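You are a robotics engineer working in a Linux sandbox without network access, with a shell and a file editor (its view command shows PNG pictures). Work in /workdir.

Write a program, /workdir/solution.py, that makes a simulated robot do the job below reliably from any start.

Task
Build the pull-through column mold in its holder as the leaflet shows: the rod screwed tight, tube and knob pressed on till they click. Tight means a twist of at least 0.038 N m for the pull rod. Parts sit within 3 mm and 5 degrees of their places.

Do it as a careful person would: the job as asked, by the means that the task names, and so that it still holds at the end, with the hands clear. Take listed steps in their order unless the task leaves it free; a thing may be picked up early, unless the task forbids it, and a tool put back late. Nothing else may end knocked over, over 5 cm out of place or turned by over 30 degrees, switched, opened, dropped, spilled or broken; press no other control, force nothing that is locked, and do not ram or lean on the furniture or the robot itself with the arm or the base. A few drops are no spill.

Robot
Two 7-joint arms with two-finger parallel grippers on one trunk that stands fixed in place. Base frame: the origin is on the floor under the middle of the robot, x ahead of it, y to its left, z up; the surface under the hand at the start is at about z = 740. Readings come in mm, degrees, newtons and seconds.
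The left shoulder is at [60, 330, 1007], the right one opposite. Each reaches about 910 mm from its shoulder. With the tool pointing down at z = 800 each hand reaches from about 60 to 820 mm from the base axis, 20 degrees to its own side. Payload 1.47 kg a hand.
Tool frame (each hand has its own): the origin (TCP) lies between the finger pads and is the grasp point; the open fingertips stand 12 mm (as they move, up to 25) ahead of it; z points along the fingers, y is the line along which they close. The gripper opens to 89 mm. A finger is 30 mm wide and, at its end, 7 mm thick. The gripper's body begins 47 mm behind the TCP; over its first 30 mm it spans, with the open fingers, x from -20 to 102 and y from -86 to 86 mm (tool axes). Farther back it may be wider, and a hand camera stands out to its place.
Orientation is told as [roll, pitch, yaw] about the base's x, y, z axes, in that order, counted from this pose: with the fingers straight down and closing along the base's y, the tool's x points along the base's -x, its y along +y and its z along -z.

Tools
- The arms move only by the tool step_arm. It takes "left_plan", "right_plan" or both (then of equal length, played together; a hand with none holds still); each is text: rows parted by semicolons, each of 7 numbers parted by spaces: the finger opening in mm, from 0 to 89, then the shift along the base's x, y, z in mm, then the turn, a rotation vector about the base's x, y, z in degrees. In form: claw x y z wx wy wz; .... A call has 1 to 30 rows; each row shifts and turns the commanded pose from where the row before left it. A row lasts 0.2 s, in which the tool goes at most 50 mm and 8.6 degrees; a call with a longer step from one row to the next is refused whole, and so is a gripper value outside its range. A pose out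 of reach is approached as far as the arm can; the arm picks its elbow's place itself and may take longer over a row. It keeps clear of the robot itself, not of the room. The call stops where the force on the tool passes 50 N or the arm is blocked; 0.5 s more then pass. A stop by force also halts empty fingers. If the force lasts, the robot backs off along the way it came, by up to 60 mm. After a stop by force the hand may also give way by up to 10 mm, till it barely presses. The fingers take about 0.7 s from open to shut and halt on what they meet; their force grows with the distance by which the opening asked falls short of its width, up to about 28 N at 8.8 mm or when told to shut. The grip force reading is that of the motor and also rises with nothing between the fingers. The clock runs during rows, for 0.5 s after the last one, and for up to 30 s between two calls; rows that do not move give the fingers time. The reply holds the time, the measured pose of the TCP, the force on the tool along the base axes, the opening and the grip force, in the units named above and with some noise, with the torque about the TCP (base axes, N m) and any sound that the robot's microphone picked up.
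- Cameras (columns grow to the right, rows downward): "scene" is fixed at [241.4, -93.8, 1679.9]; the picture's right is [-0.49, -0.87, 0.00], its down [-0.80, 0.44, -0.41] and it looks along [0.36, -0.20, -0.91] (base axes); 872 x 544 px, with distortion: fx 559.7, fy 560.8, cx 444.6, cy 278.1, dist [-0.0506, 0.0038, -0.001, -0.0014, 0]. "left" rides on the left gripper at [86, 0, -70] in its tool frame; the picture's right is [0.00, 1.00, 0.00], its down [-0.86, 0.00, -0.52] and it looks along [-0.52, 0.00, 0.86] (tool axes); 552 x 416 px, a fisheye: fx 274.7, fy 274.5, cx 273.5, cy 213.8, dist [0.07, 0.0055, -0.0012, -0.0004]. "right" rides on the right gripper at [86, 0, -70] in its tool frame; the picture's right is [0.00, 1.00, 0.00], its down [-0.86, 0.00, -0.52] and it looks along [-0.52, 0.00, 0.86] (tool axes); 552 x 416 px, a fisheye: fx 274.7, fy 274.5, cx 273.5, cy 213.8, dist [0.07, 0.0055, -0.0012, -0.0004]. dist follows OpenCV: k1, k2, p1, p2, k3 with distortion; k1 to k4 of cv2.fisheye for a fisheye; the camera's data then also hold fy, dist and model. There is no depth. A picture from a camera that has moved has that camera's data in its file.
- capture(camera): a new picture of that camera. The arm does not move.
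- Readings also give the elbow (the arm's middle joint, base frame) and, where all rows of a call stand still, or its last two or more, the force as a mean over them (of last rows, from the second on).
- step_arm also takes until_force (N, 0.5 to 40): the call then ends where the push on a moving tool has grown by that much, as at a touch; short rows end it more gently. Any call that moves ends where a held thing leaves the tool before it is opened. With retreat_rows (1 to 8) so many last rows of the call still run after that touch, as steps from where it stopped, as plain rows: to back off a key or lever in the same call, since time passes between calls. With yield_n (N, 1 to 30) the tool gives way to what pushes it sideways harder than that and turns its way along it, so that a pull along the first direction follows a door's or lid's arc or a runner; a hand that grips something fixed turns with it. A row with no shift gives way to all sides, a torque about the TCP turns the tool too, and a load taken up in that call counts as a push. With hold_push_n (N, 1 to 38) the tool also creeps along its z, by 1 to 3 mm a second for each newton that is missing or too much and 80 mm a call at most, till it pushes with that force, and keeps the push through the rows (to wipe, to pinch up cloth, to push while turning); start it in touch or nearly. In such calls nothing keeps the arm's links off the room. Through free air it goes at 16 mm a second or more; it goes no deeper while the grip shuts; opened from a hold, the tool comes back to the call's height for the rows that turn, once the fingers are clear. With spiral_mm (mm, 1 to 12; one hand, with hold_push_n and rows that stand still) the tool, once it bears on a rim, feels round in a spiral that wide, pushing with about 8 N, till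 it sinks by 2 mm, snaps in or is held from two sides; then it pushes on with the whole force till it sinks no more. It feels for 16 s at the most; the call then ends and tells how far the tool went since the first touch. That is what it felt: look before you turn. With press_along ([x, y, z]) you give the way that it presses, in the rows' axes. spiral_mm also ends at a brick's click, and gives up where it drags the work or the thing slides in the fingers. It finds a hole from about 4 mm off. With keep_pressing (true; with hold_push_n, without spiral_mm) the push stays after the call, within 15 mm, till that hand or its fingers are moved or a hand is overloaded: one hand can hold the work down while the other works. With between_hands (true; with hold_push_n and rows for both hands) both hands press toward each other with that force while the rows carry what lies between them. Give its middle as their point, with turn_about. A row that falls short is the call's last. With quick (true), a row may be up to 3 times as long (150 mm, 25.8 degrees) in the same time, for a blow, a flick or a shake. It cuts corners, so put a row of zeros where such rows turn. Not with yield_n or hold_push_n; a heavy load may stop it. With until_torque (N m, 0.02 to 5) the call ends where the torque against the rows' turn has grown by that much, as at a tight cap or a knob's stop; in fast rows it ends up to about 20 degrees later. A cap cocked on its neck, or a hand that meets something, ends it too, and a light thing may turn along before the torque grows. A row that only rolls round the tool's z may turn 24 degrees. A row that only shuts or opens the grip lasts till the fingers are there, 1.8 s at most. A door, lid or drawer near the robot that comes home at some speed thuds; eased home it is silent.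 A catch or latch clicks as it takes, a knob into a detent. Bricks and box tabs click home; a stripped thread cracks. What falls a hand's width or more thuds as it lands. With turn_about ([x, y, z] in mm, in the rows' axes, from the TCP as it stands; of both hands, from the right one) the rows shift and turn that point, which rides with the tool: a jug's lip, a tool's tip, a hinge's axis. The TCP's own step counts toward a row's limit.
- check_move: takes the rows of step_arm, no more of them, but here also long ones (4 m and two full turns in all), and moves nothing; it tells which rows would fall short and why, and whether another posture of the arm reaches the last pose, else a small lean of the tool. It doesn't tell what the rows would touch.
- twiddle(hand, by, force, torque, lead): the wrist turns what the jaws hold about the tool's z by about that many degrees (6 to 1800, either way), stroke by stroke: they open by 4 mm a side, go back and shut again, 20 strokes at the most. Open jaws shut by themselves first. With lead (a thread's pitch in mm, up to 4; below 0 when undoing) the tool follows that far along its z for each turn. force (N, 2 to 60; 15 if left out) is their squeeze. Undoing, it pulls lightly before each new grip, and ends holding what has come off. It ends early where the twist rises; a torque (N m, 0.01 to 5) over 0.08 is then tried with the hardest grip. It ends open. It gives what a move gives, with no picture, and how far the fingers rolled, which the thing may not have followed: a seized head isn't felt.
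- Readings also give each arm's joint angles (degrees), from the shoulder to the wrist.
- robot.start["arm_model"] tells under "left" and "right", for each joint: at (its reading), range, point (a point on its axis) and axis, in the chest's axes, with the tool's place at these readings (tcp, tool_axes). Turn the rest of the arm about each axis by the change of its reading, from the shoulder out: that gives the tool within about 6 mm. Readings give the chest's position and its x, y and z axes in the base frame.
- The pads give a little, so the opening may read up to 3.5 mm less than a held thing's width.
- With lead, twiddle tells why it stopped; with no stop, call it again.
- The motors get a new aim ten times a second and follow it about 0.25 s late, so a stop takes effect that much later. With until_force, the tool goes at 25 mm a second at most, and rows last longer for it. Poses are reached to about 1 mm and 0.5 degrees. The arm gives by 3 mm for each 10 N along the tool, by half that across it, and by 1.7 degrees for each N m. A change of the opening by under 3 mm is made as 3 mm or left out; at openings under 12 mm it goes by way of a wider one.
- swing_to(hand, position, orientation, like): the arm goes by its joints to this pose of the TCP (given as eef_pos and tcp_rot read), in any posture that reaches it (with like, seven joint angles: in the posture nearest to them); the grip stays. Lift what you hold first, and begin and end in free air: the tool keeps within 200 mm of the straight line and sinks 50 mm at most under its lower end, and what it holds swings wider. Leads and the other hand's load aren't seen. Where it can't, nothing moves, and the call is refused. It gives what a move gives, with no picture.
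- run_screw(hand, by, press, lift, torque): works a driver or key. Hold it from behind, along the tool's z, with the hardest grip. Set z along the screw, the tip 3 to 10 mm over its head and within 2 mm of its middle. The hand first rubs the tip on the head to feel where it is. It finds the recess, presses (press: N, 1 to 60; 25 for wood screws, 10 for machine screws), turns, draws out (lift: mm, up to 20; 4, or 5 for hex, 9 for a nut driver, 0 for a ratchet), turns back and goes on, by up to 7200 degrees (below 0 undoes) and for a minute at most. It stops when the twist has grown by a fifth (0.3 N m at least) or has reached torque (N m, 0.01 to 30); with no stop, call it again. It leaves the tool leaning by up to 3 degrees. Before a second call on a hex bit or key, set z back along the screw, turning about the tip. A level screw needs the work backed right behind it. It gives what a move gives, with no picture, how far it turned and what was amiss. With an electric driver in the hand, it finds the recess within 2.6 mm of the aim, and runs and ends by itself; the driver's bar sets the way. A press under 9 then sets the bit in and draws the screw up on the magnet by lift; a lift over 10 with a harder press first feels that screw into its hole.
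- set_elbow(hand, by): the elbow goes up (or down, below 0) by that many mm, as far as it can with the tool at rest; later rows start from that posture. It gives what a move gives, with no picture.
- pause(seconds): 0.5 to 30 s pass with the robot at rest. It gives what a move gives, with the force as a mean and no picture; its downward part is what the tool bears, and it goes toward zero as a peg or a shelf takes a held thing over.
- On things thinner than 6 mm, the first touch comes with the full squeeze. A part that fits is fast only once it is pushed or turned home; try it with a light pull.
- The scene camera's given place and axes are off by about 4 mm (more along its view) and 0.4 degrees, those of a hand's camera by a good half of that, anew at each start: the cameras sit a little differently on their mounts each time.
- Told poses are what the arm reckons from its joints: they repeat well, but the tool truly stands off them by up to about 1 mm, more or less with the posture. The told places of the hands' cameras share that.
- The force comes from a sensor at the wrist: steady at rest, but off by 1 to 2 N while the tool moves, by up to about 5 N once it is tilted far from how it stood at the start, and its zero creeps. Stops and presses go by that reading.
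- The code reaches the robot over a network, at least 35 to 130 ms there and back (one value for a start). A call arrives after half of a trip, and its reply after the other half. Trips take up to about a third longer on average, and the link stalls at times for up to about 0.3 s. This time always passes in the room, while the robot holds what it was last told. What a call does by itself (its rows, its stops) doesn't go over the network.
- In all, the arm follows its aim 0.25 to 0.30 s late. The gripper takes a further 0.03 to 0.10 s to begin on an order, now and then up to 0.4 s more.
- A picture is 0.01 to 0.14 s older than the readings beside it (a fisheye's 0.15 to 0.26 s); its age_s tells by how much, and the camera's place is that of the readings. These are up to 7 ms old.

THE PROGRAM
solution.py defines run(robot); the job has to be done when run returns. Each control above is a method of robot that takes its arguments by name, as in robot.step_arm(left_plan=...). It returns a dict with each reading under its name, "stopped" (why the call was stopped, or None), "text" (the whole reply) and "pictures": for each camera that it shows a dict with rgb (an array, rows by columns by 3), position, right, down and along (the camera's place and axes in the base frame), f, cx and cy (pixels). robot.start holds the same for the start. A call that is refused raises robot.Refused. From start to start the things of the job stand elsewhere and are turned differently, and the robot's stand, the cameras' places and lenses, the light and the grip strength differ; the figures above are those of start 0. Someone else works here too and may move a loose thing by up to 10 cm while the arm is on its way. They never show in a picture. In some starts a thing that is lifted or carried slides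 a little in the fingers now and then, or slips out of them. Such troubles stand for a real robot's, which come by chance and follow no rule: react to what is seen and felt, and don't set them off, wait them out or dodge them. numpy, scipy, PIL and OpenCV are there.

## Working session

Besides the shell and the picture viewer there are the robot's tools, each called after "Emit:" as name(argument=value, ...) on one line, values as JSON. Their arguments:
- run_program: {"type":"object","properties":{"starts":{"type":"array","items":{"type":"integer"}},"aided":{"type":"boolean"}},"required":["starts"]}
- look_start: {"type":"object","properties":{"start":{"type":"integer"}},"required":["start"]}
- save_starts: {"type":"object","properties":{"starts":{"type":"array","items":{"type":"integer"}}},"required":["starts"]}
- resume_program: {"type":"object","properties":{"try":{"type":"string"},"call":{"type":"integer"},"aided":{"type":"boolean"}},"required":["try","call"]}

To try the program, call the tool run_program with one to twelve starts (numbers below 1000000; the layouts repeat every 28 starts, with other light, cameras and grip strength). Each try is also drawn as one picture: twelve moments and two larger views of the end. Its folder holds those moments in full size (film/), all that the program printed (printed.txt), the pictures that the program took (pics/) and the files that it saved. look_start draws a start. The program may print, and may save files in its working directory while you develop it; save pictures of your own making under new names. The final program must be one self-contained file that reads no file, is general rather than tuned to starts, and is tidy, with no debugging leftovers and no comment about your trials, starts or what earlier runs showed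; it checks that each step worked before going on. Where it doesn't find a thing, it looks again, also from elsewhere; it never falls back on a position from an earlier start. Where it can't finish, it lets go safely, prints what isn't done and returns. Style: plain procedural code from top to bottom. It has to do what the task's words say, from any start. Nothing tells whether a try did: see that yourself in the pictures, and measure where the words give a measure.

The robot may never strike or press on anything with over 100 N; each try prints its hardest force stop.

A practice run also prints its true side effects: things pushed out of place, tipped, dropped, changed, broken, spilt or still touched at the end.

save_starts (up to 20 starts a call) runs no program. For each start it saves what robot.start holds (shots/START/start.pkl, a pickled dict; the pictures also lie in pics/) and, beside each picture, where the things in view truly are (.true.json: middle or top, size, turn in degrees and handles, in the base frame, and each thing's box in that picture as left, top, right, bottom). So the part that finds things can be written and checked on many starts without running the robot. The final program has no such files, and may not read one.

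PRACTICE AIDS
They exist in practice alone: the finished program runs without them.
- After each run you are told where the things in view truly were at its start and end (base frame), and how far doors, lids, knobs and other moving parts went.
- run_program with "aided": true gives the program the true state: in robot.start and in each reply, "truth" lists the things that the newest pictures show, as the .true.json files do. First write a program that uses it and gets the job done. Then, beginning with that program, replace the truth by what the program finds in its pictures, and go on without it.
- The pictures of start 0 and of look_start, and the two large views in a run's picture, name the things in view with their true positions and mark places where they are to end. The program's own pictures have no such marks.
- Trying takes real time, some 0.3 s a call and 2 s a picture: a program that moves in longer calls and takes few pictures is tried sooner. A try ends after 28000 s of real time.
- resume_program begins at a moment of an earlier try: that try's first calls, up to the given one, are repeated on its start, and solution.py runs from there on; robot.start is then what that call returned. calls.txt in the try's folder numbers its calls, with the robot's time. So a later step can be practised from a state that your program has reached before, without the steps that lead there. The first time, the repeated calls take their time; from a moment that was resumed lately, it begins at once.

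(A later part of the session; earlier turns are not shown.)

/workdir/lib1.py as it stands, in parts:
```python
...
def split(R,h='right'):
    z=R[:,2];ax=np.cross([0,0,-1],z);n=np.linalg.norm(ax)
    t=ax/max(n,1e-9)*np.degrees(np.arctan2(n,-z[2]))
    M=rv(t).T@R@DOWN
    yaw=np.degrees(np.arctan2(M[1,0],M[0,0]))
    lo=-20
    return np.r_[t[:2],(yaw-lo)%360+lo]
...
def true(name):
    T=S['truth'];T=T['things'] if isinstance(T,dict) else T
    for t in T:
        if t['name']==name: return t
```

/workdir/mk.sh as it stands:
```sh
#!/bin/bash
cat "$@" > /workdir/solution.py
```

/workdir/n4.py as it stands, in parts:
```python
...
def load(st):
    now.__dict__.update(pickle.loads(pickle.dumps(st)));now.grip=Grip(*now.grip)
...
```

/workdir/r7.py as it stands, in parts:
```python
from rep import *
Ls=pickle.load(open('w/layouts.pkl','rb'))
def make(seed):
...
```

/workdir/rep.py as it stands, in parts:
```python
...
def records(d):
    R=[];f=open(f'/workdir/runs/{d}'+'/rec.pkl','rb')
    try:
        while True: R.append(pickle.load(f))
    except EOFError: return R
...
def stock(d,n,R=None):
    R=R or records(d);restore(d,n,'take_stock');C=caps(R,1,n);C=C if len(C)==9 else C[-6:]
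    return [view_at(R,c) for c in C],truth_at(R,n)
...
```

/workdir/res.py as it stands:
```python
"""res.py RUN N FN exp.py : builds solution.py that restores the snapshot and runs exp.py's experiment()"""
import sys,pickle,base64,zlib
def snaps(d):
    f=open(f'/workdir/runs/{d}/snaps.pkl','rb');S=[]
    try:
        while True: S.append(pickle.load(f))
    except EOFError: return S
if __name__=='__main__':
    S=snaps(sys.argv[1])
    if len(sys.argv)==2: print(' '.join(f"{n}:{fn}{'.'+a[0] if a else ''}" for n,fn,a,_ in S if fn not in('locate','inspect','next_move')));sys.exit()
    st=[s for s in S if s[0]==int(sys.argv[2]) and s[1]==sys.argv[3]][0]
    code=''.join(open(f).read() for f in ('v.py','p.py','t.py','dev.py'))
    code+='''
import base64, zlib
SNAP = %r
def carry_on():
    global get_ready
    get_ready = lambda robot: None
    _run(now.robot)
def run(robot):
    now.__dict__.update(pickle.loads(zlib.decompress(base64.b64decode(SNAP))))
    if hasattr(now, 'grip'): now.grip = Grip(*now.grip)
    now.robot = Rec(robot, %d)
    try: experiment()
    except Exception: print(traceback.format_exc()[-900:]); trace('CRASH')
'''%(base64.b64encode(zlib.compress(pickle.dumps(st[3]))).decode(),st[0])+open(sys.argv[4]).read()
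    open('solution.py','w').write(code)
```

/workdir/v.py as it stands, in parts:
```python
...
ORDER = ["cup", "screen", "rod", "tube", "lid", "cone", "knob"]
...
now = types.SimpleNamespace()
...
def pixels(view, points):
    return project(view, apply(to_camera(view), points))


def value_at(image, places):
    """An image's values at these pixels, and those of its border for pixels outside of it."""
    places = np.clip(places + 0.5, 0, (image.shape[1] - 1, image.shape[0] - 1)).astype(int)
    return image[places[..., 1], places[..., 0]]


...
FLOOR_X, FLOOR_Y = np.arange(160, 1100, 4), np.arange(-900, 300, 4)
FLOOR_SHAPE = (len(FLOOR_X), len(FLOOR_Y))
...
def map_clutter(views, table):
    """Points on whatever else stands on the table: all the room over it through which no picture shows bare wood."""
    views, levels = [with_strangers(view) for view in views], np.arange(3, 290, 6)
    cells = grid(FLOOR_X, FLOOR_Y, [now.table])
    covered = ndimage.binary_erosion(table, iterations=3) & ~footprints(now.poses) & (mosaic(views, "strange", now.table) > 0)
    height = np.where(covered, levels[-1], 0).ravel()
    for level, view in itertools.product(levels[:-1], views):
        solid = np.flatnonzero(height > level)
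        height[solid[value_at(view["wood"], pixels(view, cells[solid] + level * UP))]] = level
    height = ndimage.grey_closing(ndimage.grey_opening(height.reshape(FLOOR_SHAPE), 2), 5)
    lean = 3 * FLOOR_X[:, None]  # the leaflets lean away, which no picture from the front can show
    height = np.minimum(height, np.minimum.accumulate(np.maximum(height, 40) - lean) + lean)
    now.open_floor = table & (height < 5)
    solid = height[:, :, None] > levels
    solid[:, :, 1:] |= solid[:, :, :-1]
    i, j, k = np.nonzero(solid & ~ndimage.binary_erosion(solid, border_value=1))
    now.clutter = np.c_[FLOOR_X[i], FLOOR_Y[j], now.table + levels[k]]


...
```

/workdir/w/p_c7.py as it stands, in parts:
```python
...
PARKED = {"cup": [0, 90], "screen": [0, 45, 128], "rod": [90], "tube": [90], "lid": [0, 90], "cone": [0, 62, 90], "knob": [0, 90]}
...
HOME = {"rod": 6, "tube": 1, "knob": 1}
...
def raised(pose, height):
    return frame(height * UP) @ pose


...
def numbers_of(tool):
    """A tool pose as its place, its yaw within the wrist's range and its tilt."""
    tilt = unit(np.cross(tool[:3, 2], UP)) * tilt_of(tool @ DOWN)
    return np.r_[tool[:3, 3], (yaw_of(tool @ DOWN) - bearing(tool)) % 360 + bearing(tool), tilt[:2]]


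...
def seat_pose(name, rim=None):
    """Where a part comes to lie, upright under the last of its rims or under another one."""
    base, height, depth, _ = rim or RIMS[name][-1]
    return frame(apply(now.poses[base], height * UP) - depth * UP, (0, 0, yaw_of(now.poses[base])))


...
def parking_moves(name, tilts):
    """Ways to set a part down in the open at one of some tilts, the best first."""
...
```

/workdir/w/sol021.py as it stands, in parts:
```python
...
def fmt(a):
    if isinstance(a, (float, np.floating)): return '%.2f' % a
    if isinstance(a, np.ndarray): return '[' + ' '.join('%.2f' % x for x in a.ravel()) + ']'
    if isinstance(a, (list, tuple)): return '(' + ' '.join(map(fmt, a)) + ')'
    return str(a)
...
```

View /workdir/w/a.png

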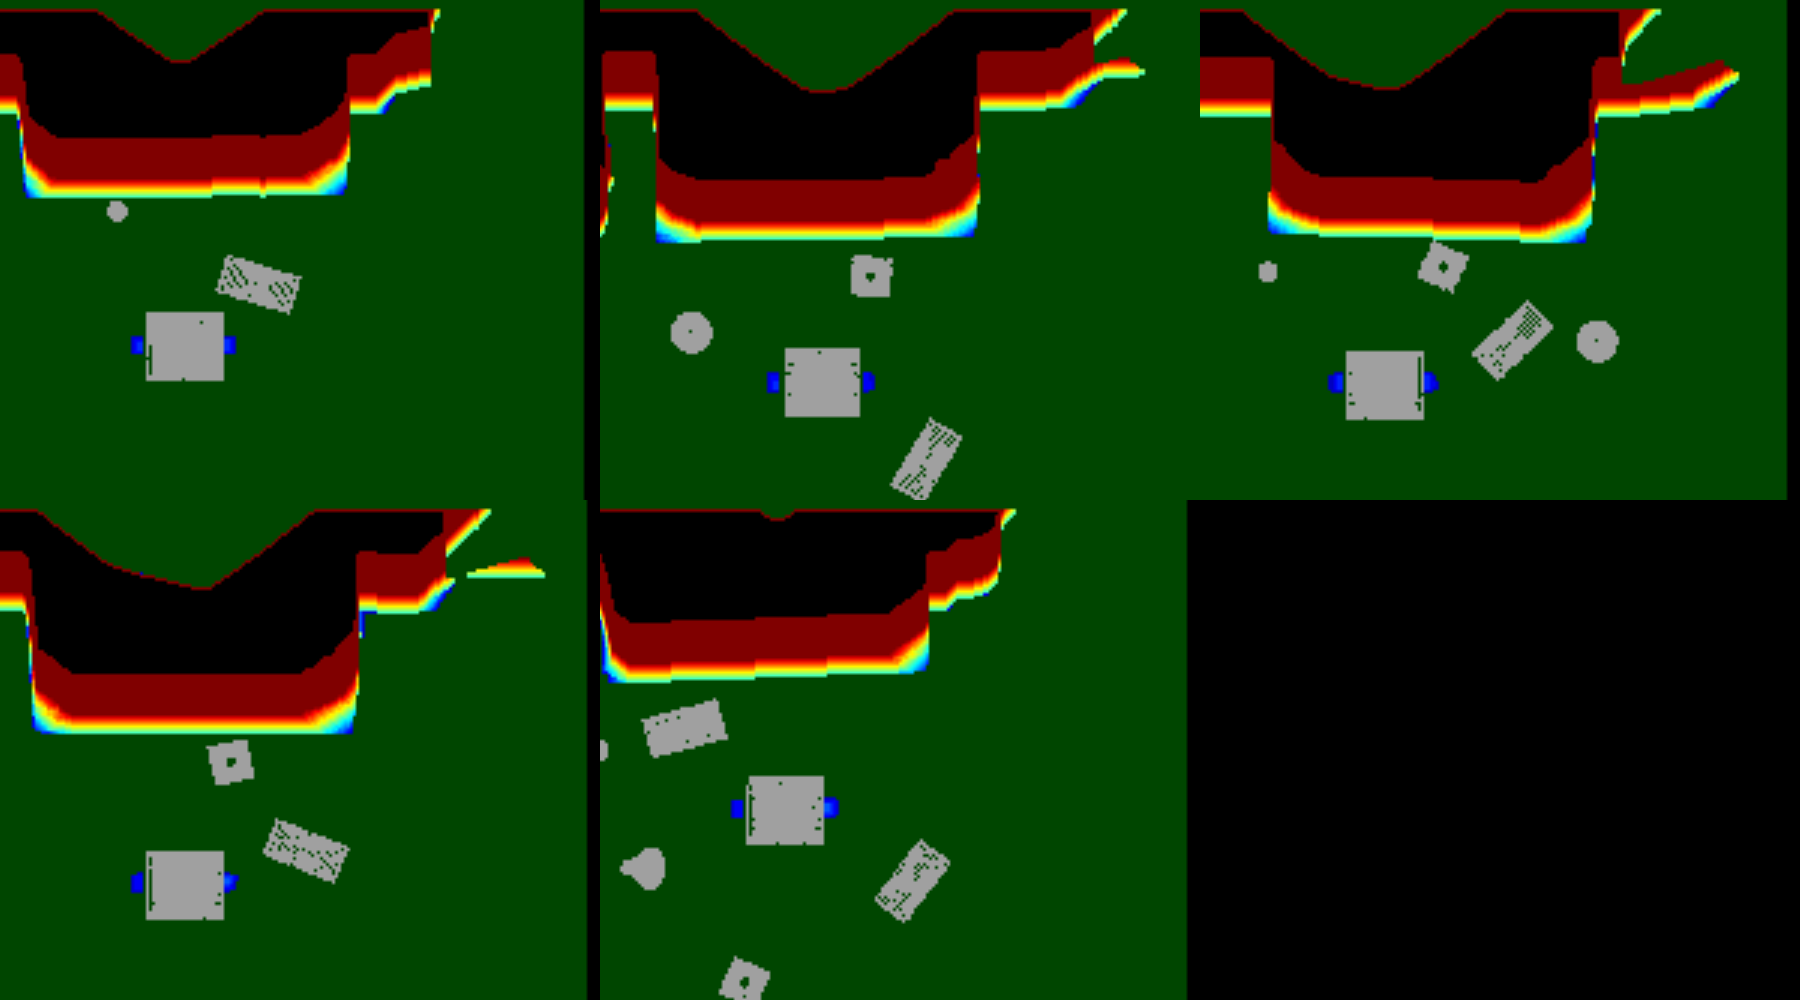

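```bash
cd /workdir && cat > r9.py <<'EOF'
from r7 import *
for seed,name in ((14,'knob'),(63,'lid'),(139,'lid'),(222,'lid'),(129,'tube')):
    make(seed)
    for k in ORDER[:2]:
        now.poses[k]=raised(seat_pose(k),-HOME.get(k,0));now.built.append(k)
    plan=next(parking_moves(name,PARKED[name]),None)
    print(seed,name,plan and (numbers_of(plan.take),plan.opening,plan.hold[:3,3]))
EOF
python r9.py; python - <<'EOF'
import json,glob
for s in (0,1,5):
    f=glob.glob(f'/workdir/shots/{s}/pics/*scene*.true.json')[0]
    t=json.load(open(f));t=t['things'] if isinstance(t,dict) else t
    for x in t:
        if any(k in x['name'] for k in('leaf','holder','stand','sheet')): print(s,x)
print([x['name'] for x in t])
EOF
python - <<'EOF'
import pickle
p=pickle.load(open('/workdir/shots/0/start.pkl','rb'))
print([ (j['range']) for j in p['arm_model']['right']['joints']] if 'joints' in p['arm_model']['right'] else p['arm_model']['right'])
EOF
```

```text
14 knob None
63 lid None
139 lid (array([ 734.98, -353.06,  768.31,  155.13,  -25.24,  -54.43]), 64, array([ 9.97,  0.  , 28.88]))
222 lid (array([ 740.6 , -343.47,  769.  ,  192.39,   12.88,  -58.6 ]), 64, array([ 9.97,  0.  , 28.88]))
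129 tube None
1 {'name': 'scent bottle leaflet', 'centre': [882.0, 220.0, 873.0], 'size': [420.0, 193.0, 265.0], 'yaw': -90.0, 'tilt': 0, 'foot_top_z': [740.0, 1005.0], 'box': [-6, 101, 215, 288]}
['foot cup', 'pattern screen', 'guide lid', 'pouring cone', 'pull rod', 'square tube', 'pull knob', 'bottle cap', 'dripper', 'dripper', 'bottle cap', 'dripper', 'parts block', 'bottle cap']
{'at': [-67.38, -23.26, 33.06, 116.83, 12.5, 82.98, 141.89], 'range': [[-175.0, 175.0], [-116.0, 118.0], [-175.0, 175.0], [-3.0, 181.0], [-175.0, 175.0], [-95.0, 178.0], [-175.0, 175.0]], 'point': [[60.0, -330.0, 0.0], [60.0, -330.0, 0.0], [15.5, -223.2, 269.2], [57.5, -249.5, 286.6], [342.8, -451.3, 320.8], [342.8, -451.3, 320.8], [402.9, -498.3, 224.0]], 'axis': [[0.0, 0.0, 1.0], [0.9231, 0.3846, 0.0], [-0.1519, 0.3645, 0.9187], [0.5809, 0.785, -0.2154], [0.7822, -0.6115, -0.1194], [0.6159, 0.7878, -0.0006], [0.0019, -0.0022, -1.0]], 'slides': [False, False, False, False, False, False, False], 'tcp': [403.2, -498.6, 74.2], 'tool_axes': [[-1.0, -0.0017, -0.0019], [-0.0017, 1.0, -0.0022], [0.0019, -0.0022, -1.0]]}
```

View /workdir/start0/pics/000_scene.png

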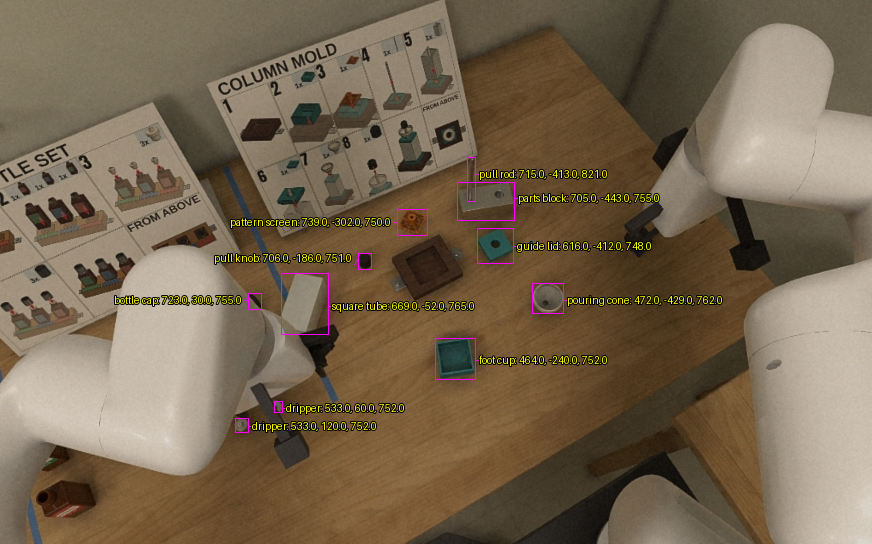

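```bash
cd /workdir && cat > r10.py <<'EOF'
from rep import *
from scipy.optimize import minimize
ims=[]
for d in ('030_start35','030_start40','029_start31','029_start29','030_start42'):
    R=records(d);n=[s[0] for s in snaps(d) if s[1]=='take_stock'][0]
    V,T=stock(d,n,R);H=now.poses['holder'][:3,3]
    b=[x for x in snaps(d) if x[1]=='bring'][0][3];C=b['clutter']
    c=C[(np.abs(C[:,1]-H[1]+40)<10)&(C[:,0]>H[0]+60)&(C[:,2]<now.table+10)];x0=c[:,0].min()
    G=[cv2.GaussianBlur(v['image'].mean(2),(0,0),1) for v in V]
    u,h=np.meshgrid(np.arange(-150,130,1.5),np.arange(150,15,-1.5))
    def warp(p,k):
        P=np.stack([p[0]+p[1]*h+p[2]*u,H[1]-40+u,now.table+h],-1);px=np.float32(pixels(V[k],P))
        return cv2.remap(G[k],px,None,cv2.INTER_LINEAR),value_at(V[k]['free'],px)
    def cost(p):
        W=[warp(p,k) for k in (0,1,2)]+[warp(p,7)];s=0
        for (a,fa),(b_,fb) in itertools.combinations(W,2):
            m=fa*fb>0
            if m.sum()>1500: s+=np.corrcoef(a[m],b_[m])[0,1]
        return -s
    best=min(((cost((x,s,y)),x,s,y) for x in np.arange(x0-10,x0+30,5) for s in np.arange(.2,.8,.05) for y in np.arange(-.25,.26,.05)))
    r=minimize(cost,best[1:],method='Nelder-Mead',options=dict(initial_simplex=np.array(best[1:])+np.r_[np.zeros((1,3)),np.diag([2,.02,.02])]))
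    prof=[(z,C[(np.abs(C[:,1]-H[1]+40)<6)&(C[:,0]>H[0]+60)&(np.abs(C[:,2]-now.table-z)<3.1),0].min()-(r.x[0]+r.x[1]*z)) for z in (3,21,39,63,99,153,201)]
    print(d,'x0 map',x0,'fit',r.x,r.fun,'lean',np.degrees(np.arctan(r.x[1])),'map minus plane',fmt(prof))
    ims.append(np.hstack([np.clip(warp(r.x,k)[0]*1.3,0,255).astype(np.uint8) for k in (0,1,2,4,7)]))
cv2.imwrite('w/a.png',cv2.resize(np.vstack(ims),None,fx=1.5,fy=1.5))
EOF
python r10.py
```

```text
030_start35 x0 map 780.0 fit [770.     0.2   -0.25] 0.0 lean 11.309932474020215 map minus plane ((3 9.40) (21 5.80) (39 2.20) (63 1.40) (99 6.20) (153 11.40) (201 17.80))
030_start40 x0 map 884.0 fit [874.     0.2   -0.25] 0.0 lean 11.309932474020215 map minus plane ((3 9.40) (21 5.80) (39 2.20) (63 1.40) (99 6.20) (153 11.40) (201 17.80))
029_start31 x0 map 720.0 fit [710.25   0.26  -0.06] -4.720159114892925 lean 14.346367997816925 map minus plane ((3 8.99) (21 8.38) (39 7.78) (63 5.64) (99 8.43) (153 10.62) (201 14.35))
029_start29 x0 map 716.0 fit [675.45   1.47  -0.12] -3.931461299934085 lean 55.69796031992398 map minus plane ((3 36.16) (21 13.77) (39 -12.61) (63 -39.79) (99 -80.56) (153 -143.72) (201 -198.08))
030_start42 x0 map 840.0 fit [830.     0.2   -0.25] 0.0 lean 11.309932474020215 map minus plane ((3 9.40) (21 5.80) (39 2.20) (63 1.40) (99 6.20) (153 11.40) (201 17.80))
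```

View /workdir/w/a.png

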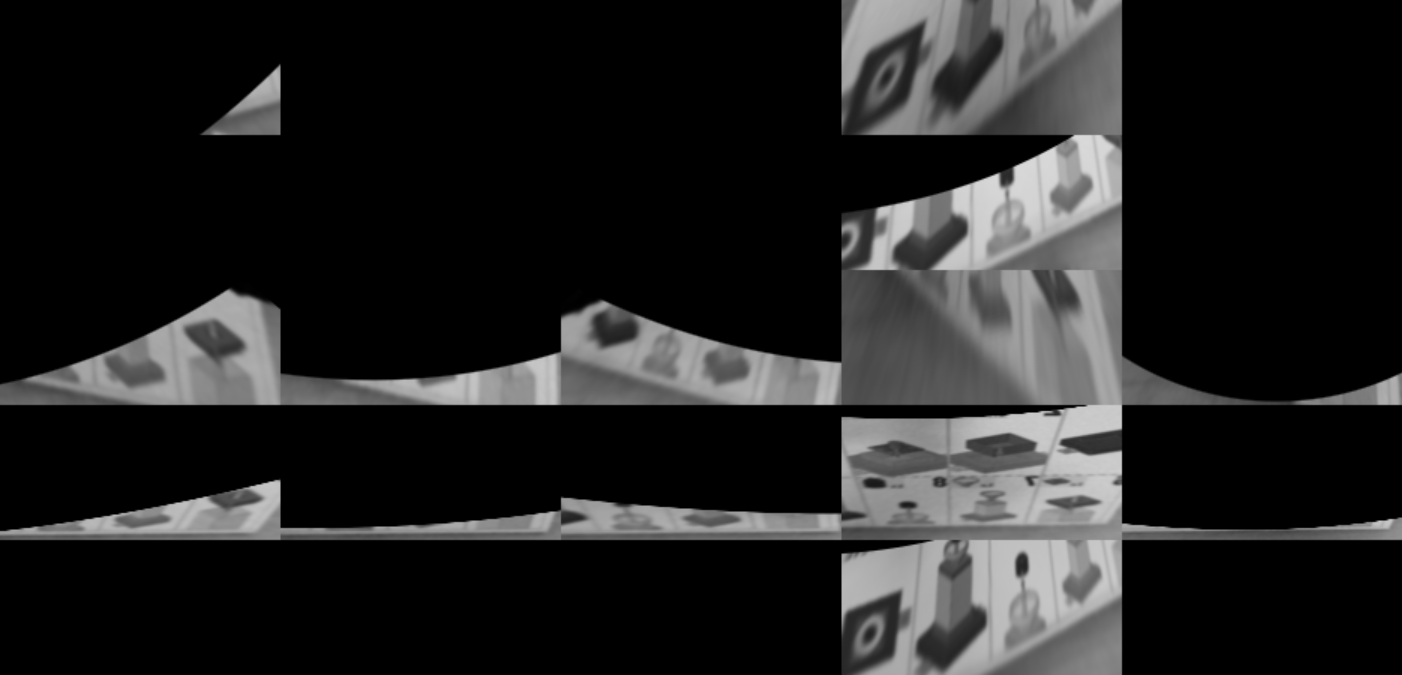

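```bash
cd /workdir && sed -i 's/W=\[warp(p,k) for k in (0,1,2)\]+\[warp(p,7)\]/W=[warp(p,k) for k in (3,4,5,6,8)]/; s/for k in (0,1,2,4,7)/for k in (3,4,5,6,8)/; s/if m.sum()>1500: s+=np.corrcoef(a\[m\],b_\[m\])\[0,1\]/if m.sum()>500: s+=np.corrcoef(a[m],b_[m])[0,1]*m.mean()/; s/np.arange(.2,.8,.05)/np.arange(.2,1,.07)/' r10.py && python r10.py
```

```text
030_start35 x0 map 780.0 fit [777.23   0.57  -0.02] -6.78482583275591 lean 29.859130810570246 map minus plane ((3 1.05) (21 -9.28) (39 -19.62) (63 -29.39) (99 -38.06) (153 -53.06) (201 -64.62))
030_start40 x0 map 884.0 fit [887.8    0.36  -0.  ] -4.420752519479723 lean 19.81625956721378 map minus plane ((3 -4.88) (21 -11.37) (39 -17.85) (63 -22.50) (99 -23.48) (153 -26.93) (201 -28.23))
029_start31 x0 map 720.0 fit [718.98   0.59  -0.22] -7.5216840067780915 lean 30.514549696458847 map minus plane ((3 -0.75) (21 -7.36) (39 -13.97) (63 -24.12) (99 -33.33) (153 -49.16) (201 -61.45))
029_start29 x0 map 716.0 fit [714.72   0.58  -0.1 ] -7.13241396808867 lean 30.006841852919926 map minus plane ((3 -0.45) (21 -6.85) (39 -17.24) (63 -23.10) (99 -31.90) (153 -47.08) (201 -58.80))
030_start42 x0 map 840.0 fit [836.65   0.54  -0.01] -5.705147743072371 lean 28.507152527190048 map minus plane ((3 1.72) (21 -8.06) (39 -17.84) (63 -26.87) (99 -34.42) (153 -47.75) (201 -57.82))
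```

View /workdir/w/a.png

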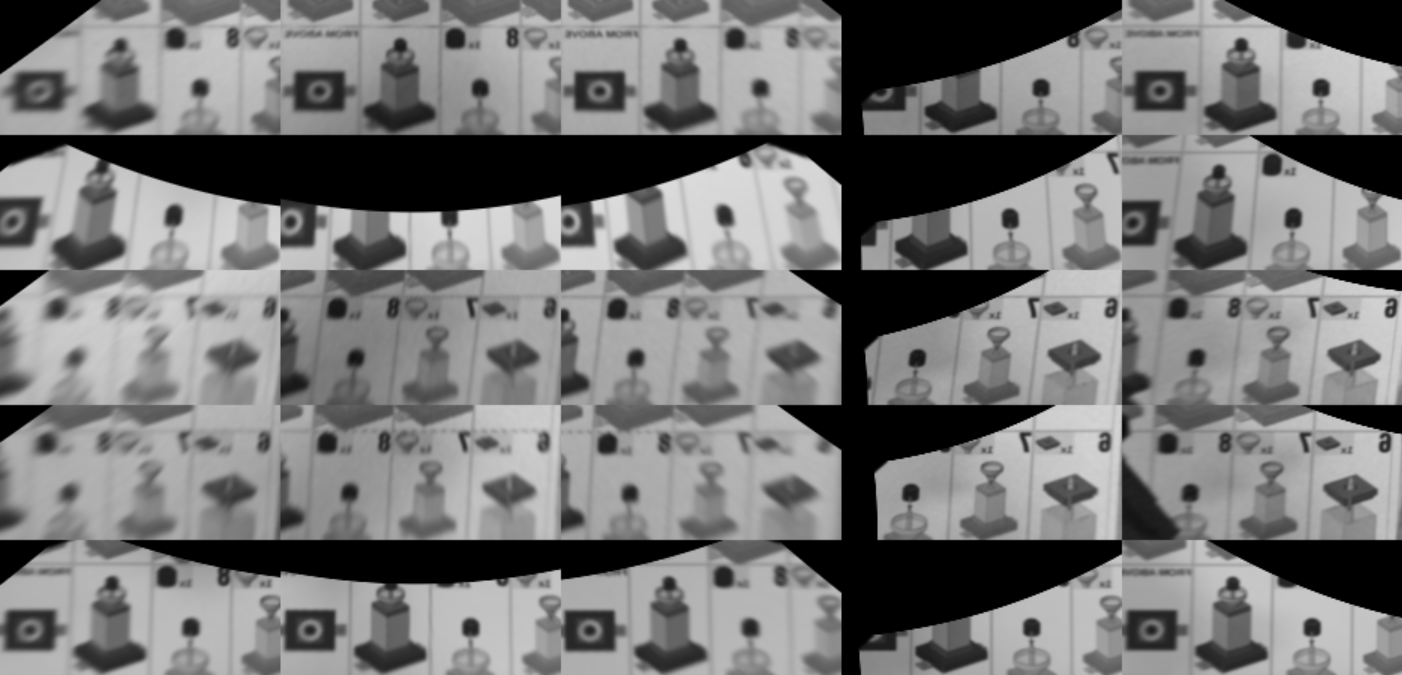

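```bash
cd /workdir && python - <<'EOF'
s=open('v.py').read()
s=s.replace('''    lean = 3 * FLOOR_X[:, None]  # the leaflets lean away, which no picture from the front can show
    height = np.minimum(height, np.minimum.accumulate(np.maximum(height, 40) - lean) + lean)''','''    lean = 1.8 * FLOOR_X[:, None]  # the leaflets lean away, which no picture from the front can show
    height = np.minimum(height, np.minimum.accumulate(np.maximum(height, 35) - lean) + lean)''')
open('v.py','w').write(s)
EOF
cat > r11.py <<'EOF'
from rep import *
Ls=pickle.load(open('w/layouts.pkl','rb'))
levels=np.arange(3,290,6)
for s,st in Ls.items():
    C=st['clutter'];h=np.zeros(FLOOR_SHAPE)
    np.maximum.at(h,(((C[:,0]-160)/4).round().astype(int),((C[:,1]+900)/4).round().astype(int)),C[:,2]-st['table'])
    h[(h==0)&~st['open_floor']&(FLOOR_X[:,None]>700)&(FLOOR_Y>-800)]=285
    lean=1.8*FLOOR_X[:,None];height=np.minimum(h,np.minimum.accumulate(np.maximum(h,35)-lean)+lean)
    solid = height[:, :, None] > levels
    solid[:, :, 1:] |= solid[:, :, :-1]
    i, j, k = np.nonzero(solid & ~ndimage.binary_erosion(solid, border_value=1))
    st['clutter']=np.c_[FLOOR_X[i], FLOOR_Y[j], st['table'] + levels[k]]
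pickle.dump(Ls,open('w/layouts2.pkl','wb'))
EOF
python r11.py; sed -i 's/w\/layouts.pkl/w\/layouts2.pkl/' r7.py
export OMP_NUM_THREADS=1 OPENBLAS_NUM_THREADS=1; (timeout 560 python r7.py 0 300 > w/s1.txt &  timeout 560 python r7.py 300 600 > w/s2.txt; wait); cat w/s1.txt w/s2.txt | wc -l; cat w/s1.txt w/s2.txt | grep -c park;  cat w/s1.txt w/s2.txt | grep "<<\|:"
```

```text
600
76
129 cone 6s (park knob) (park knob) <<no grip reaches the tube>> [794.82 -146.29 765.29]
297 cone 1s cone:32/60
432 knob 4s (park cone) (park knob) <<no grip reaches the tube>> [815.95 -442.61 765.42]
437 cone 8s (park cone) cone:32/60
466 cone 2s cone:26/60
522 cone 1s cone:26/60
572 cone 10s (park lid) (park lid) (park knob) (park knob) (park knob) <<loop>> cone:32/60
595 cone 1s cone:28/60
```

```bash
cd /workdir && cat > r12.py <<'EOF'
from rep import *
import re
for d in sorted(os.listdir('runs')):
    if d[:3] not in ('020','021','022','023','027','028','029','030') or not os.path.exists(f'runs/{d}/log.txt'): continue
    L=open(f'runs/{d}/log.txt').read().splitlines()
    if any('DROP' in l for l in L): continue
    ev=[(i,l) for i,l in enumerate(L) if 'MISHAP' in l and 'slipped' in l]
    if not ev: continue
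    R=records(d);n0=R[0][1].get('n',0)
    for i,l in ev:
        n=int(l.split()[0]);g=[int(x.split()[0]) for x in L[:i] if ' gripped ' in x]
        if not g: continue
        g=g[-1];a,b=R[g-n0][2],R[n-n0][2]
        print(d,l.split()[3],n-g,'calls, %.1fs'%(b['time_s']-a['time_s']),fmt(np.array(b['right_eef_pos'])-a['right_eef_pos']),b.get('heard'))
EOF
python r12.py | cut -c1-120
```

```text
020_start4 lid 1 calls, 1.6s [-0.20 -0.40 24.20] None
020_start4 lid 2 calls, 4.4s [-0.20 0.10 196.40] None
020_start4 lid 2 calls, 4.4s [-39.70 -144.30 44.70] None
021_start3 lid 2 calls, 5.7s [-4.70 290.60 206.60] thud
021_start3 lid 2 calls, 4.4s [88.00 124.30 36.40] None
021_start3 knob 2 calls, 4.2s [3.10 -19.60 207.30] thud
027_start25 lid 1 calls, 2.5s [0.70 0.30 45.50] None
027_start26 lid 2 calls, 4.5s [-71.90 42.80 204.70] thud
027_start26 lid 2 calls, 4.3s [-70.00 31.50 45.30] None
028_start18 tube 2 calls, 4.6s [-3.10 -16.40 256.00] thud
028_start19 lid 1 calls, 1.2s [0.00 0.20 18.90] None
028_start19 lid 1 calls, 1.9s [0.40 -0.20 34.00] None
028_start19 lid 2 calls, 4.1s [2.10 2.40 202.80] thud
028_start19 lid 2 calls, 7.5s [-107.40 31.90 45.70] None
028_start22 lid 2 calls, 4.7s [53.70 109.10 205.10] thud
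028_start23 lid 2 calls, 4.1s [9.60 -2.50 204.70] thud
028_start23 lid 2 calls, 5.0s [130.30 -71.30 204.60] thud
029_start19 cup 2 calls, 4.5s [45.90 -127.80 45.60] None
029_start29 cup 1 calls, 2.3s [0.10 -0.40 40.50] None
029_start33 tube 2 calls, 4.7s [-7.80 -20.90 255.70] thud
030_start29 cup 1 calls, 1.1s [-0.20 0.40 17.20] None
030_start36 knob 2 calls, 4.9s [-50.30 3.90 204.90] thud
030_start39 knob 2 calls, 5.0s [-98.40 110.10 204.80] thud
030_start41 cup 1 calls, 1.4s [0.00 -0.80 19.80] None
```

```bash
cd /workdir
awk 'length>120 && !/^ *trace\(/ {print FILENAME":"FNR": "length}' v.py p.py t.py | tr '\n' ' '; python -m pyflakes --version; python -m flake8 --version; python -m pycodestyle --version; python --version
```

```text
v.py:103: 125 v.py:193: 128 v.py:201: 160 v.py:363: 124 v.py:376: 124 v.py:421: 121 v.py:444: 135 v.py:448: 127 v.py:513: 128 v.py:517: 129 v.py:543: 121 v.py:579: 123 v.py:595: 126 p.py:23: 130 p.py:119: 121 p.py:142: 121 p.py:150: 133 p.py:158: 121 p.py:175: 122 p.py:240: 124 p.py:247: 125 t.py:7: 141 t.py:93: 123 t.py:110: 132 t.py:141: 128 t.py:257: 149 t.py:273: 147 t.py:298: 131 Python 3.13.15
python3.13: No module named pyflakes
python3.13: No module named flake8
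python3.13: No module named pycodestyle
```

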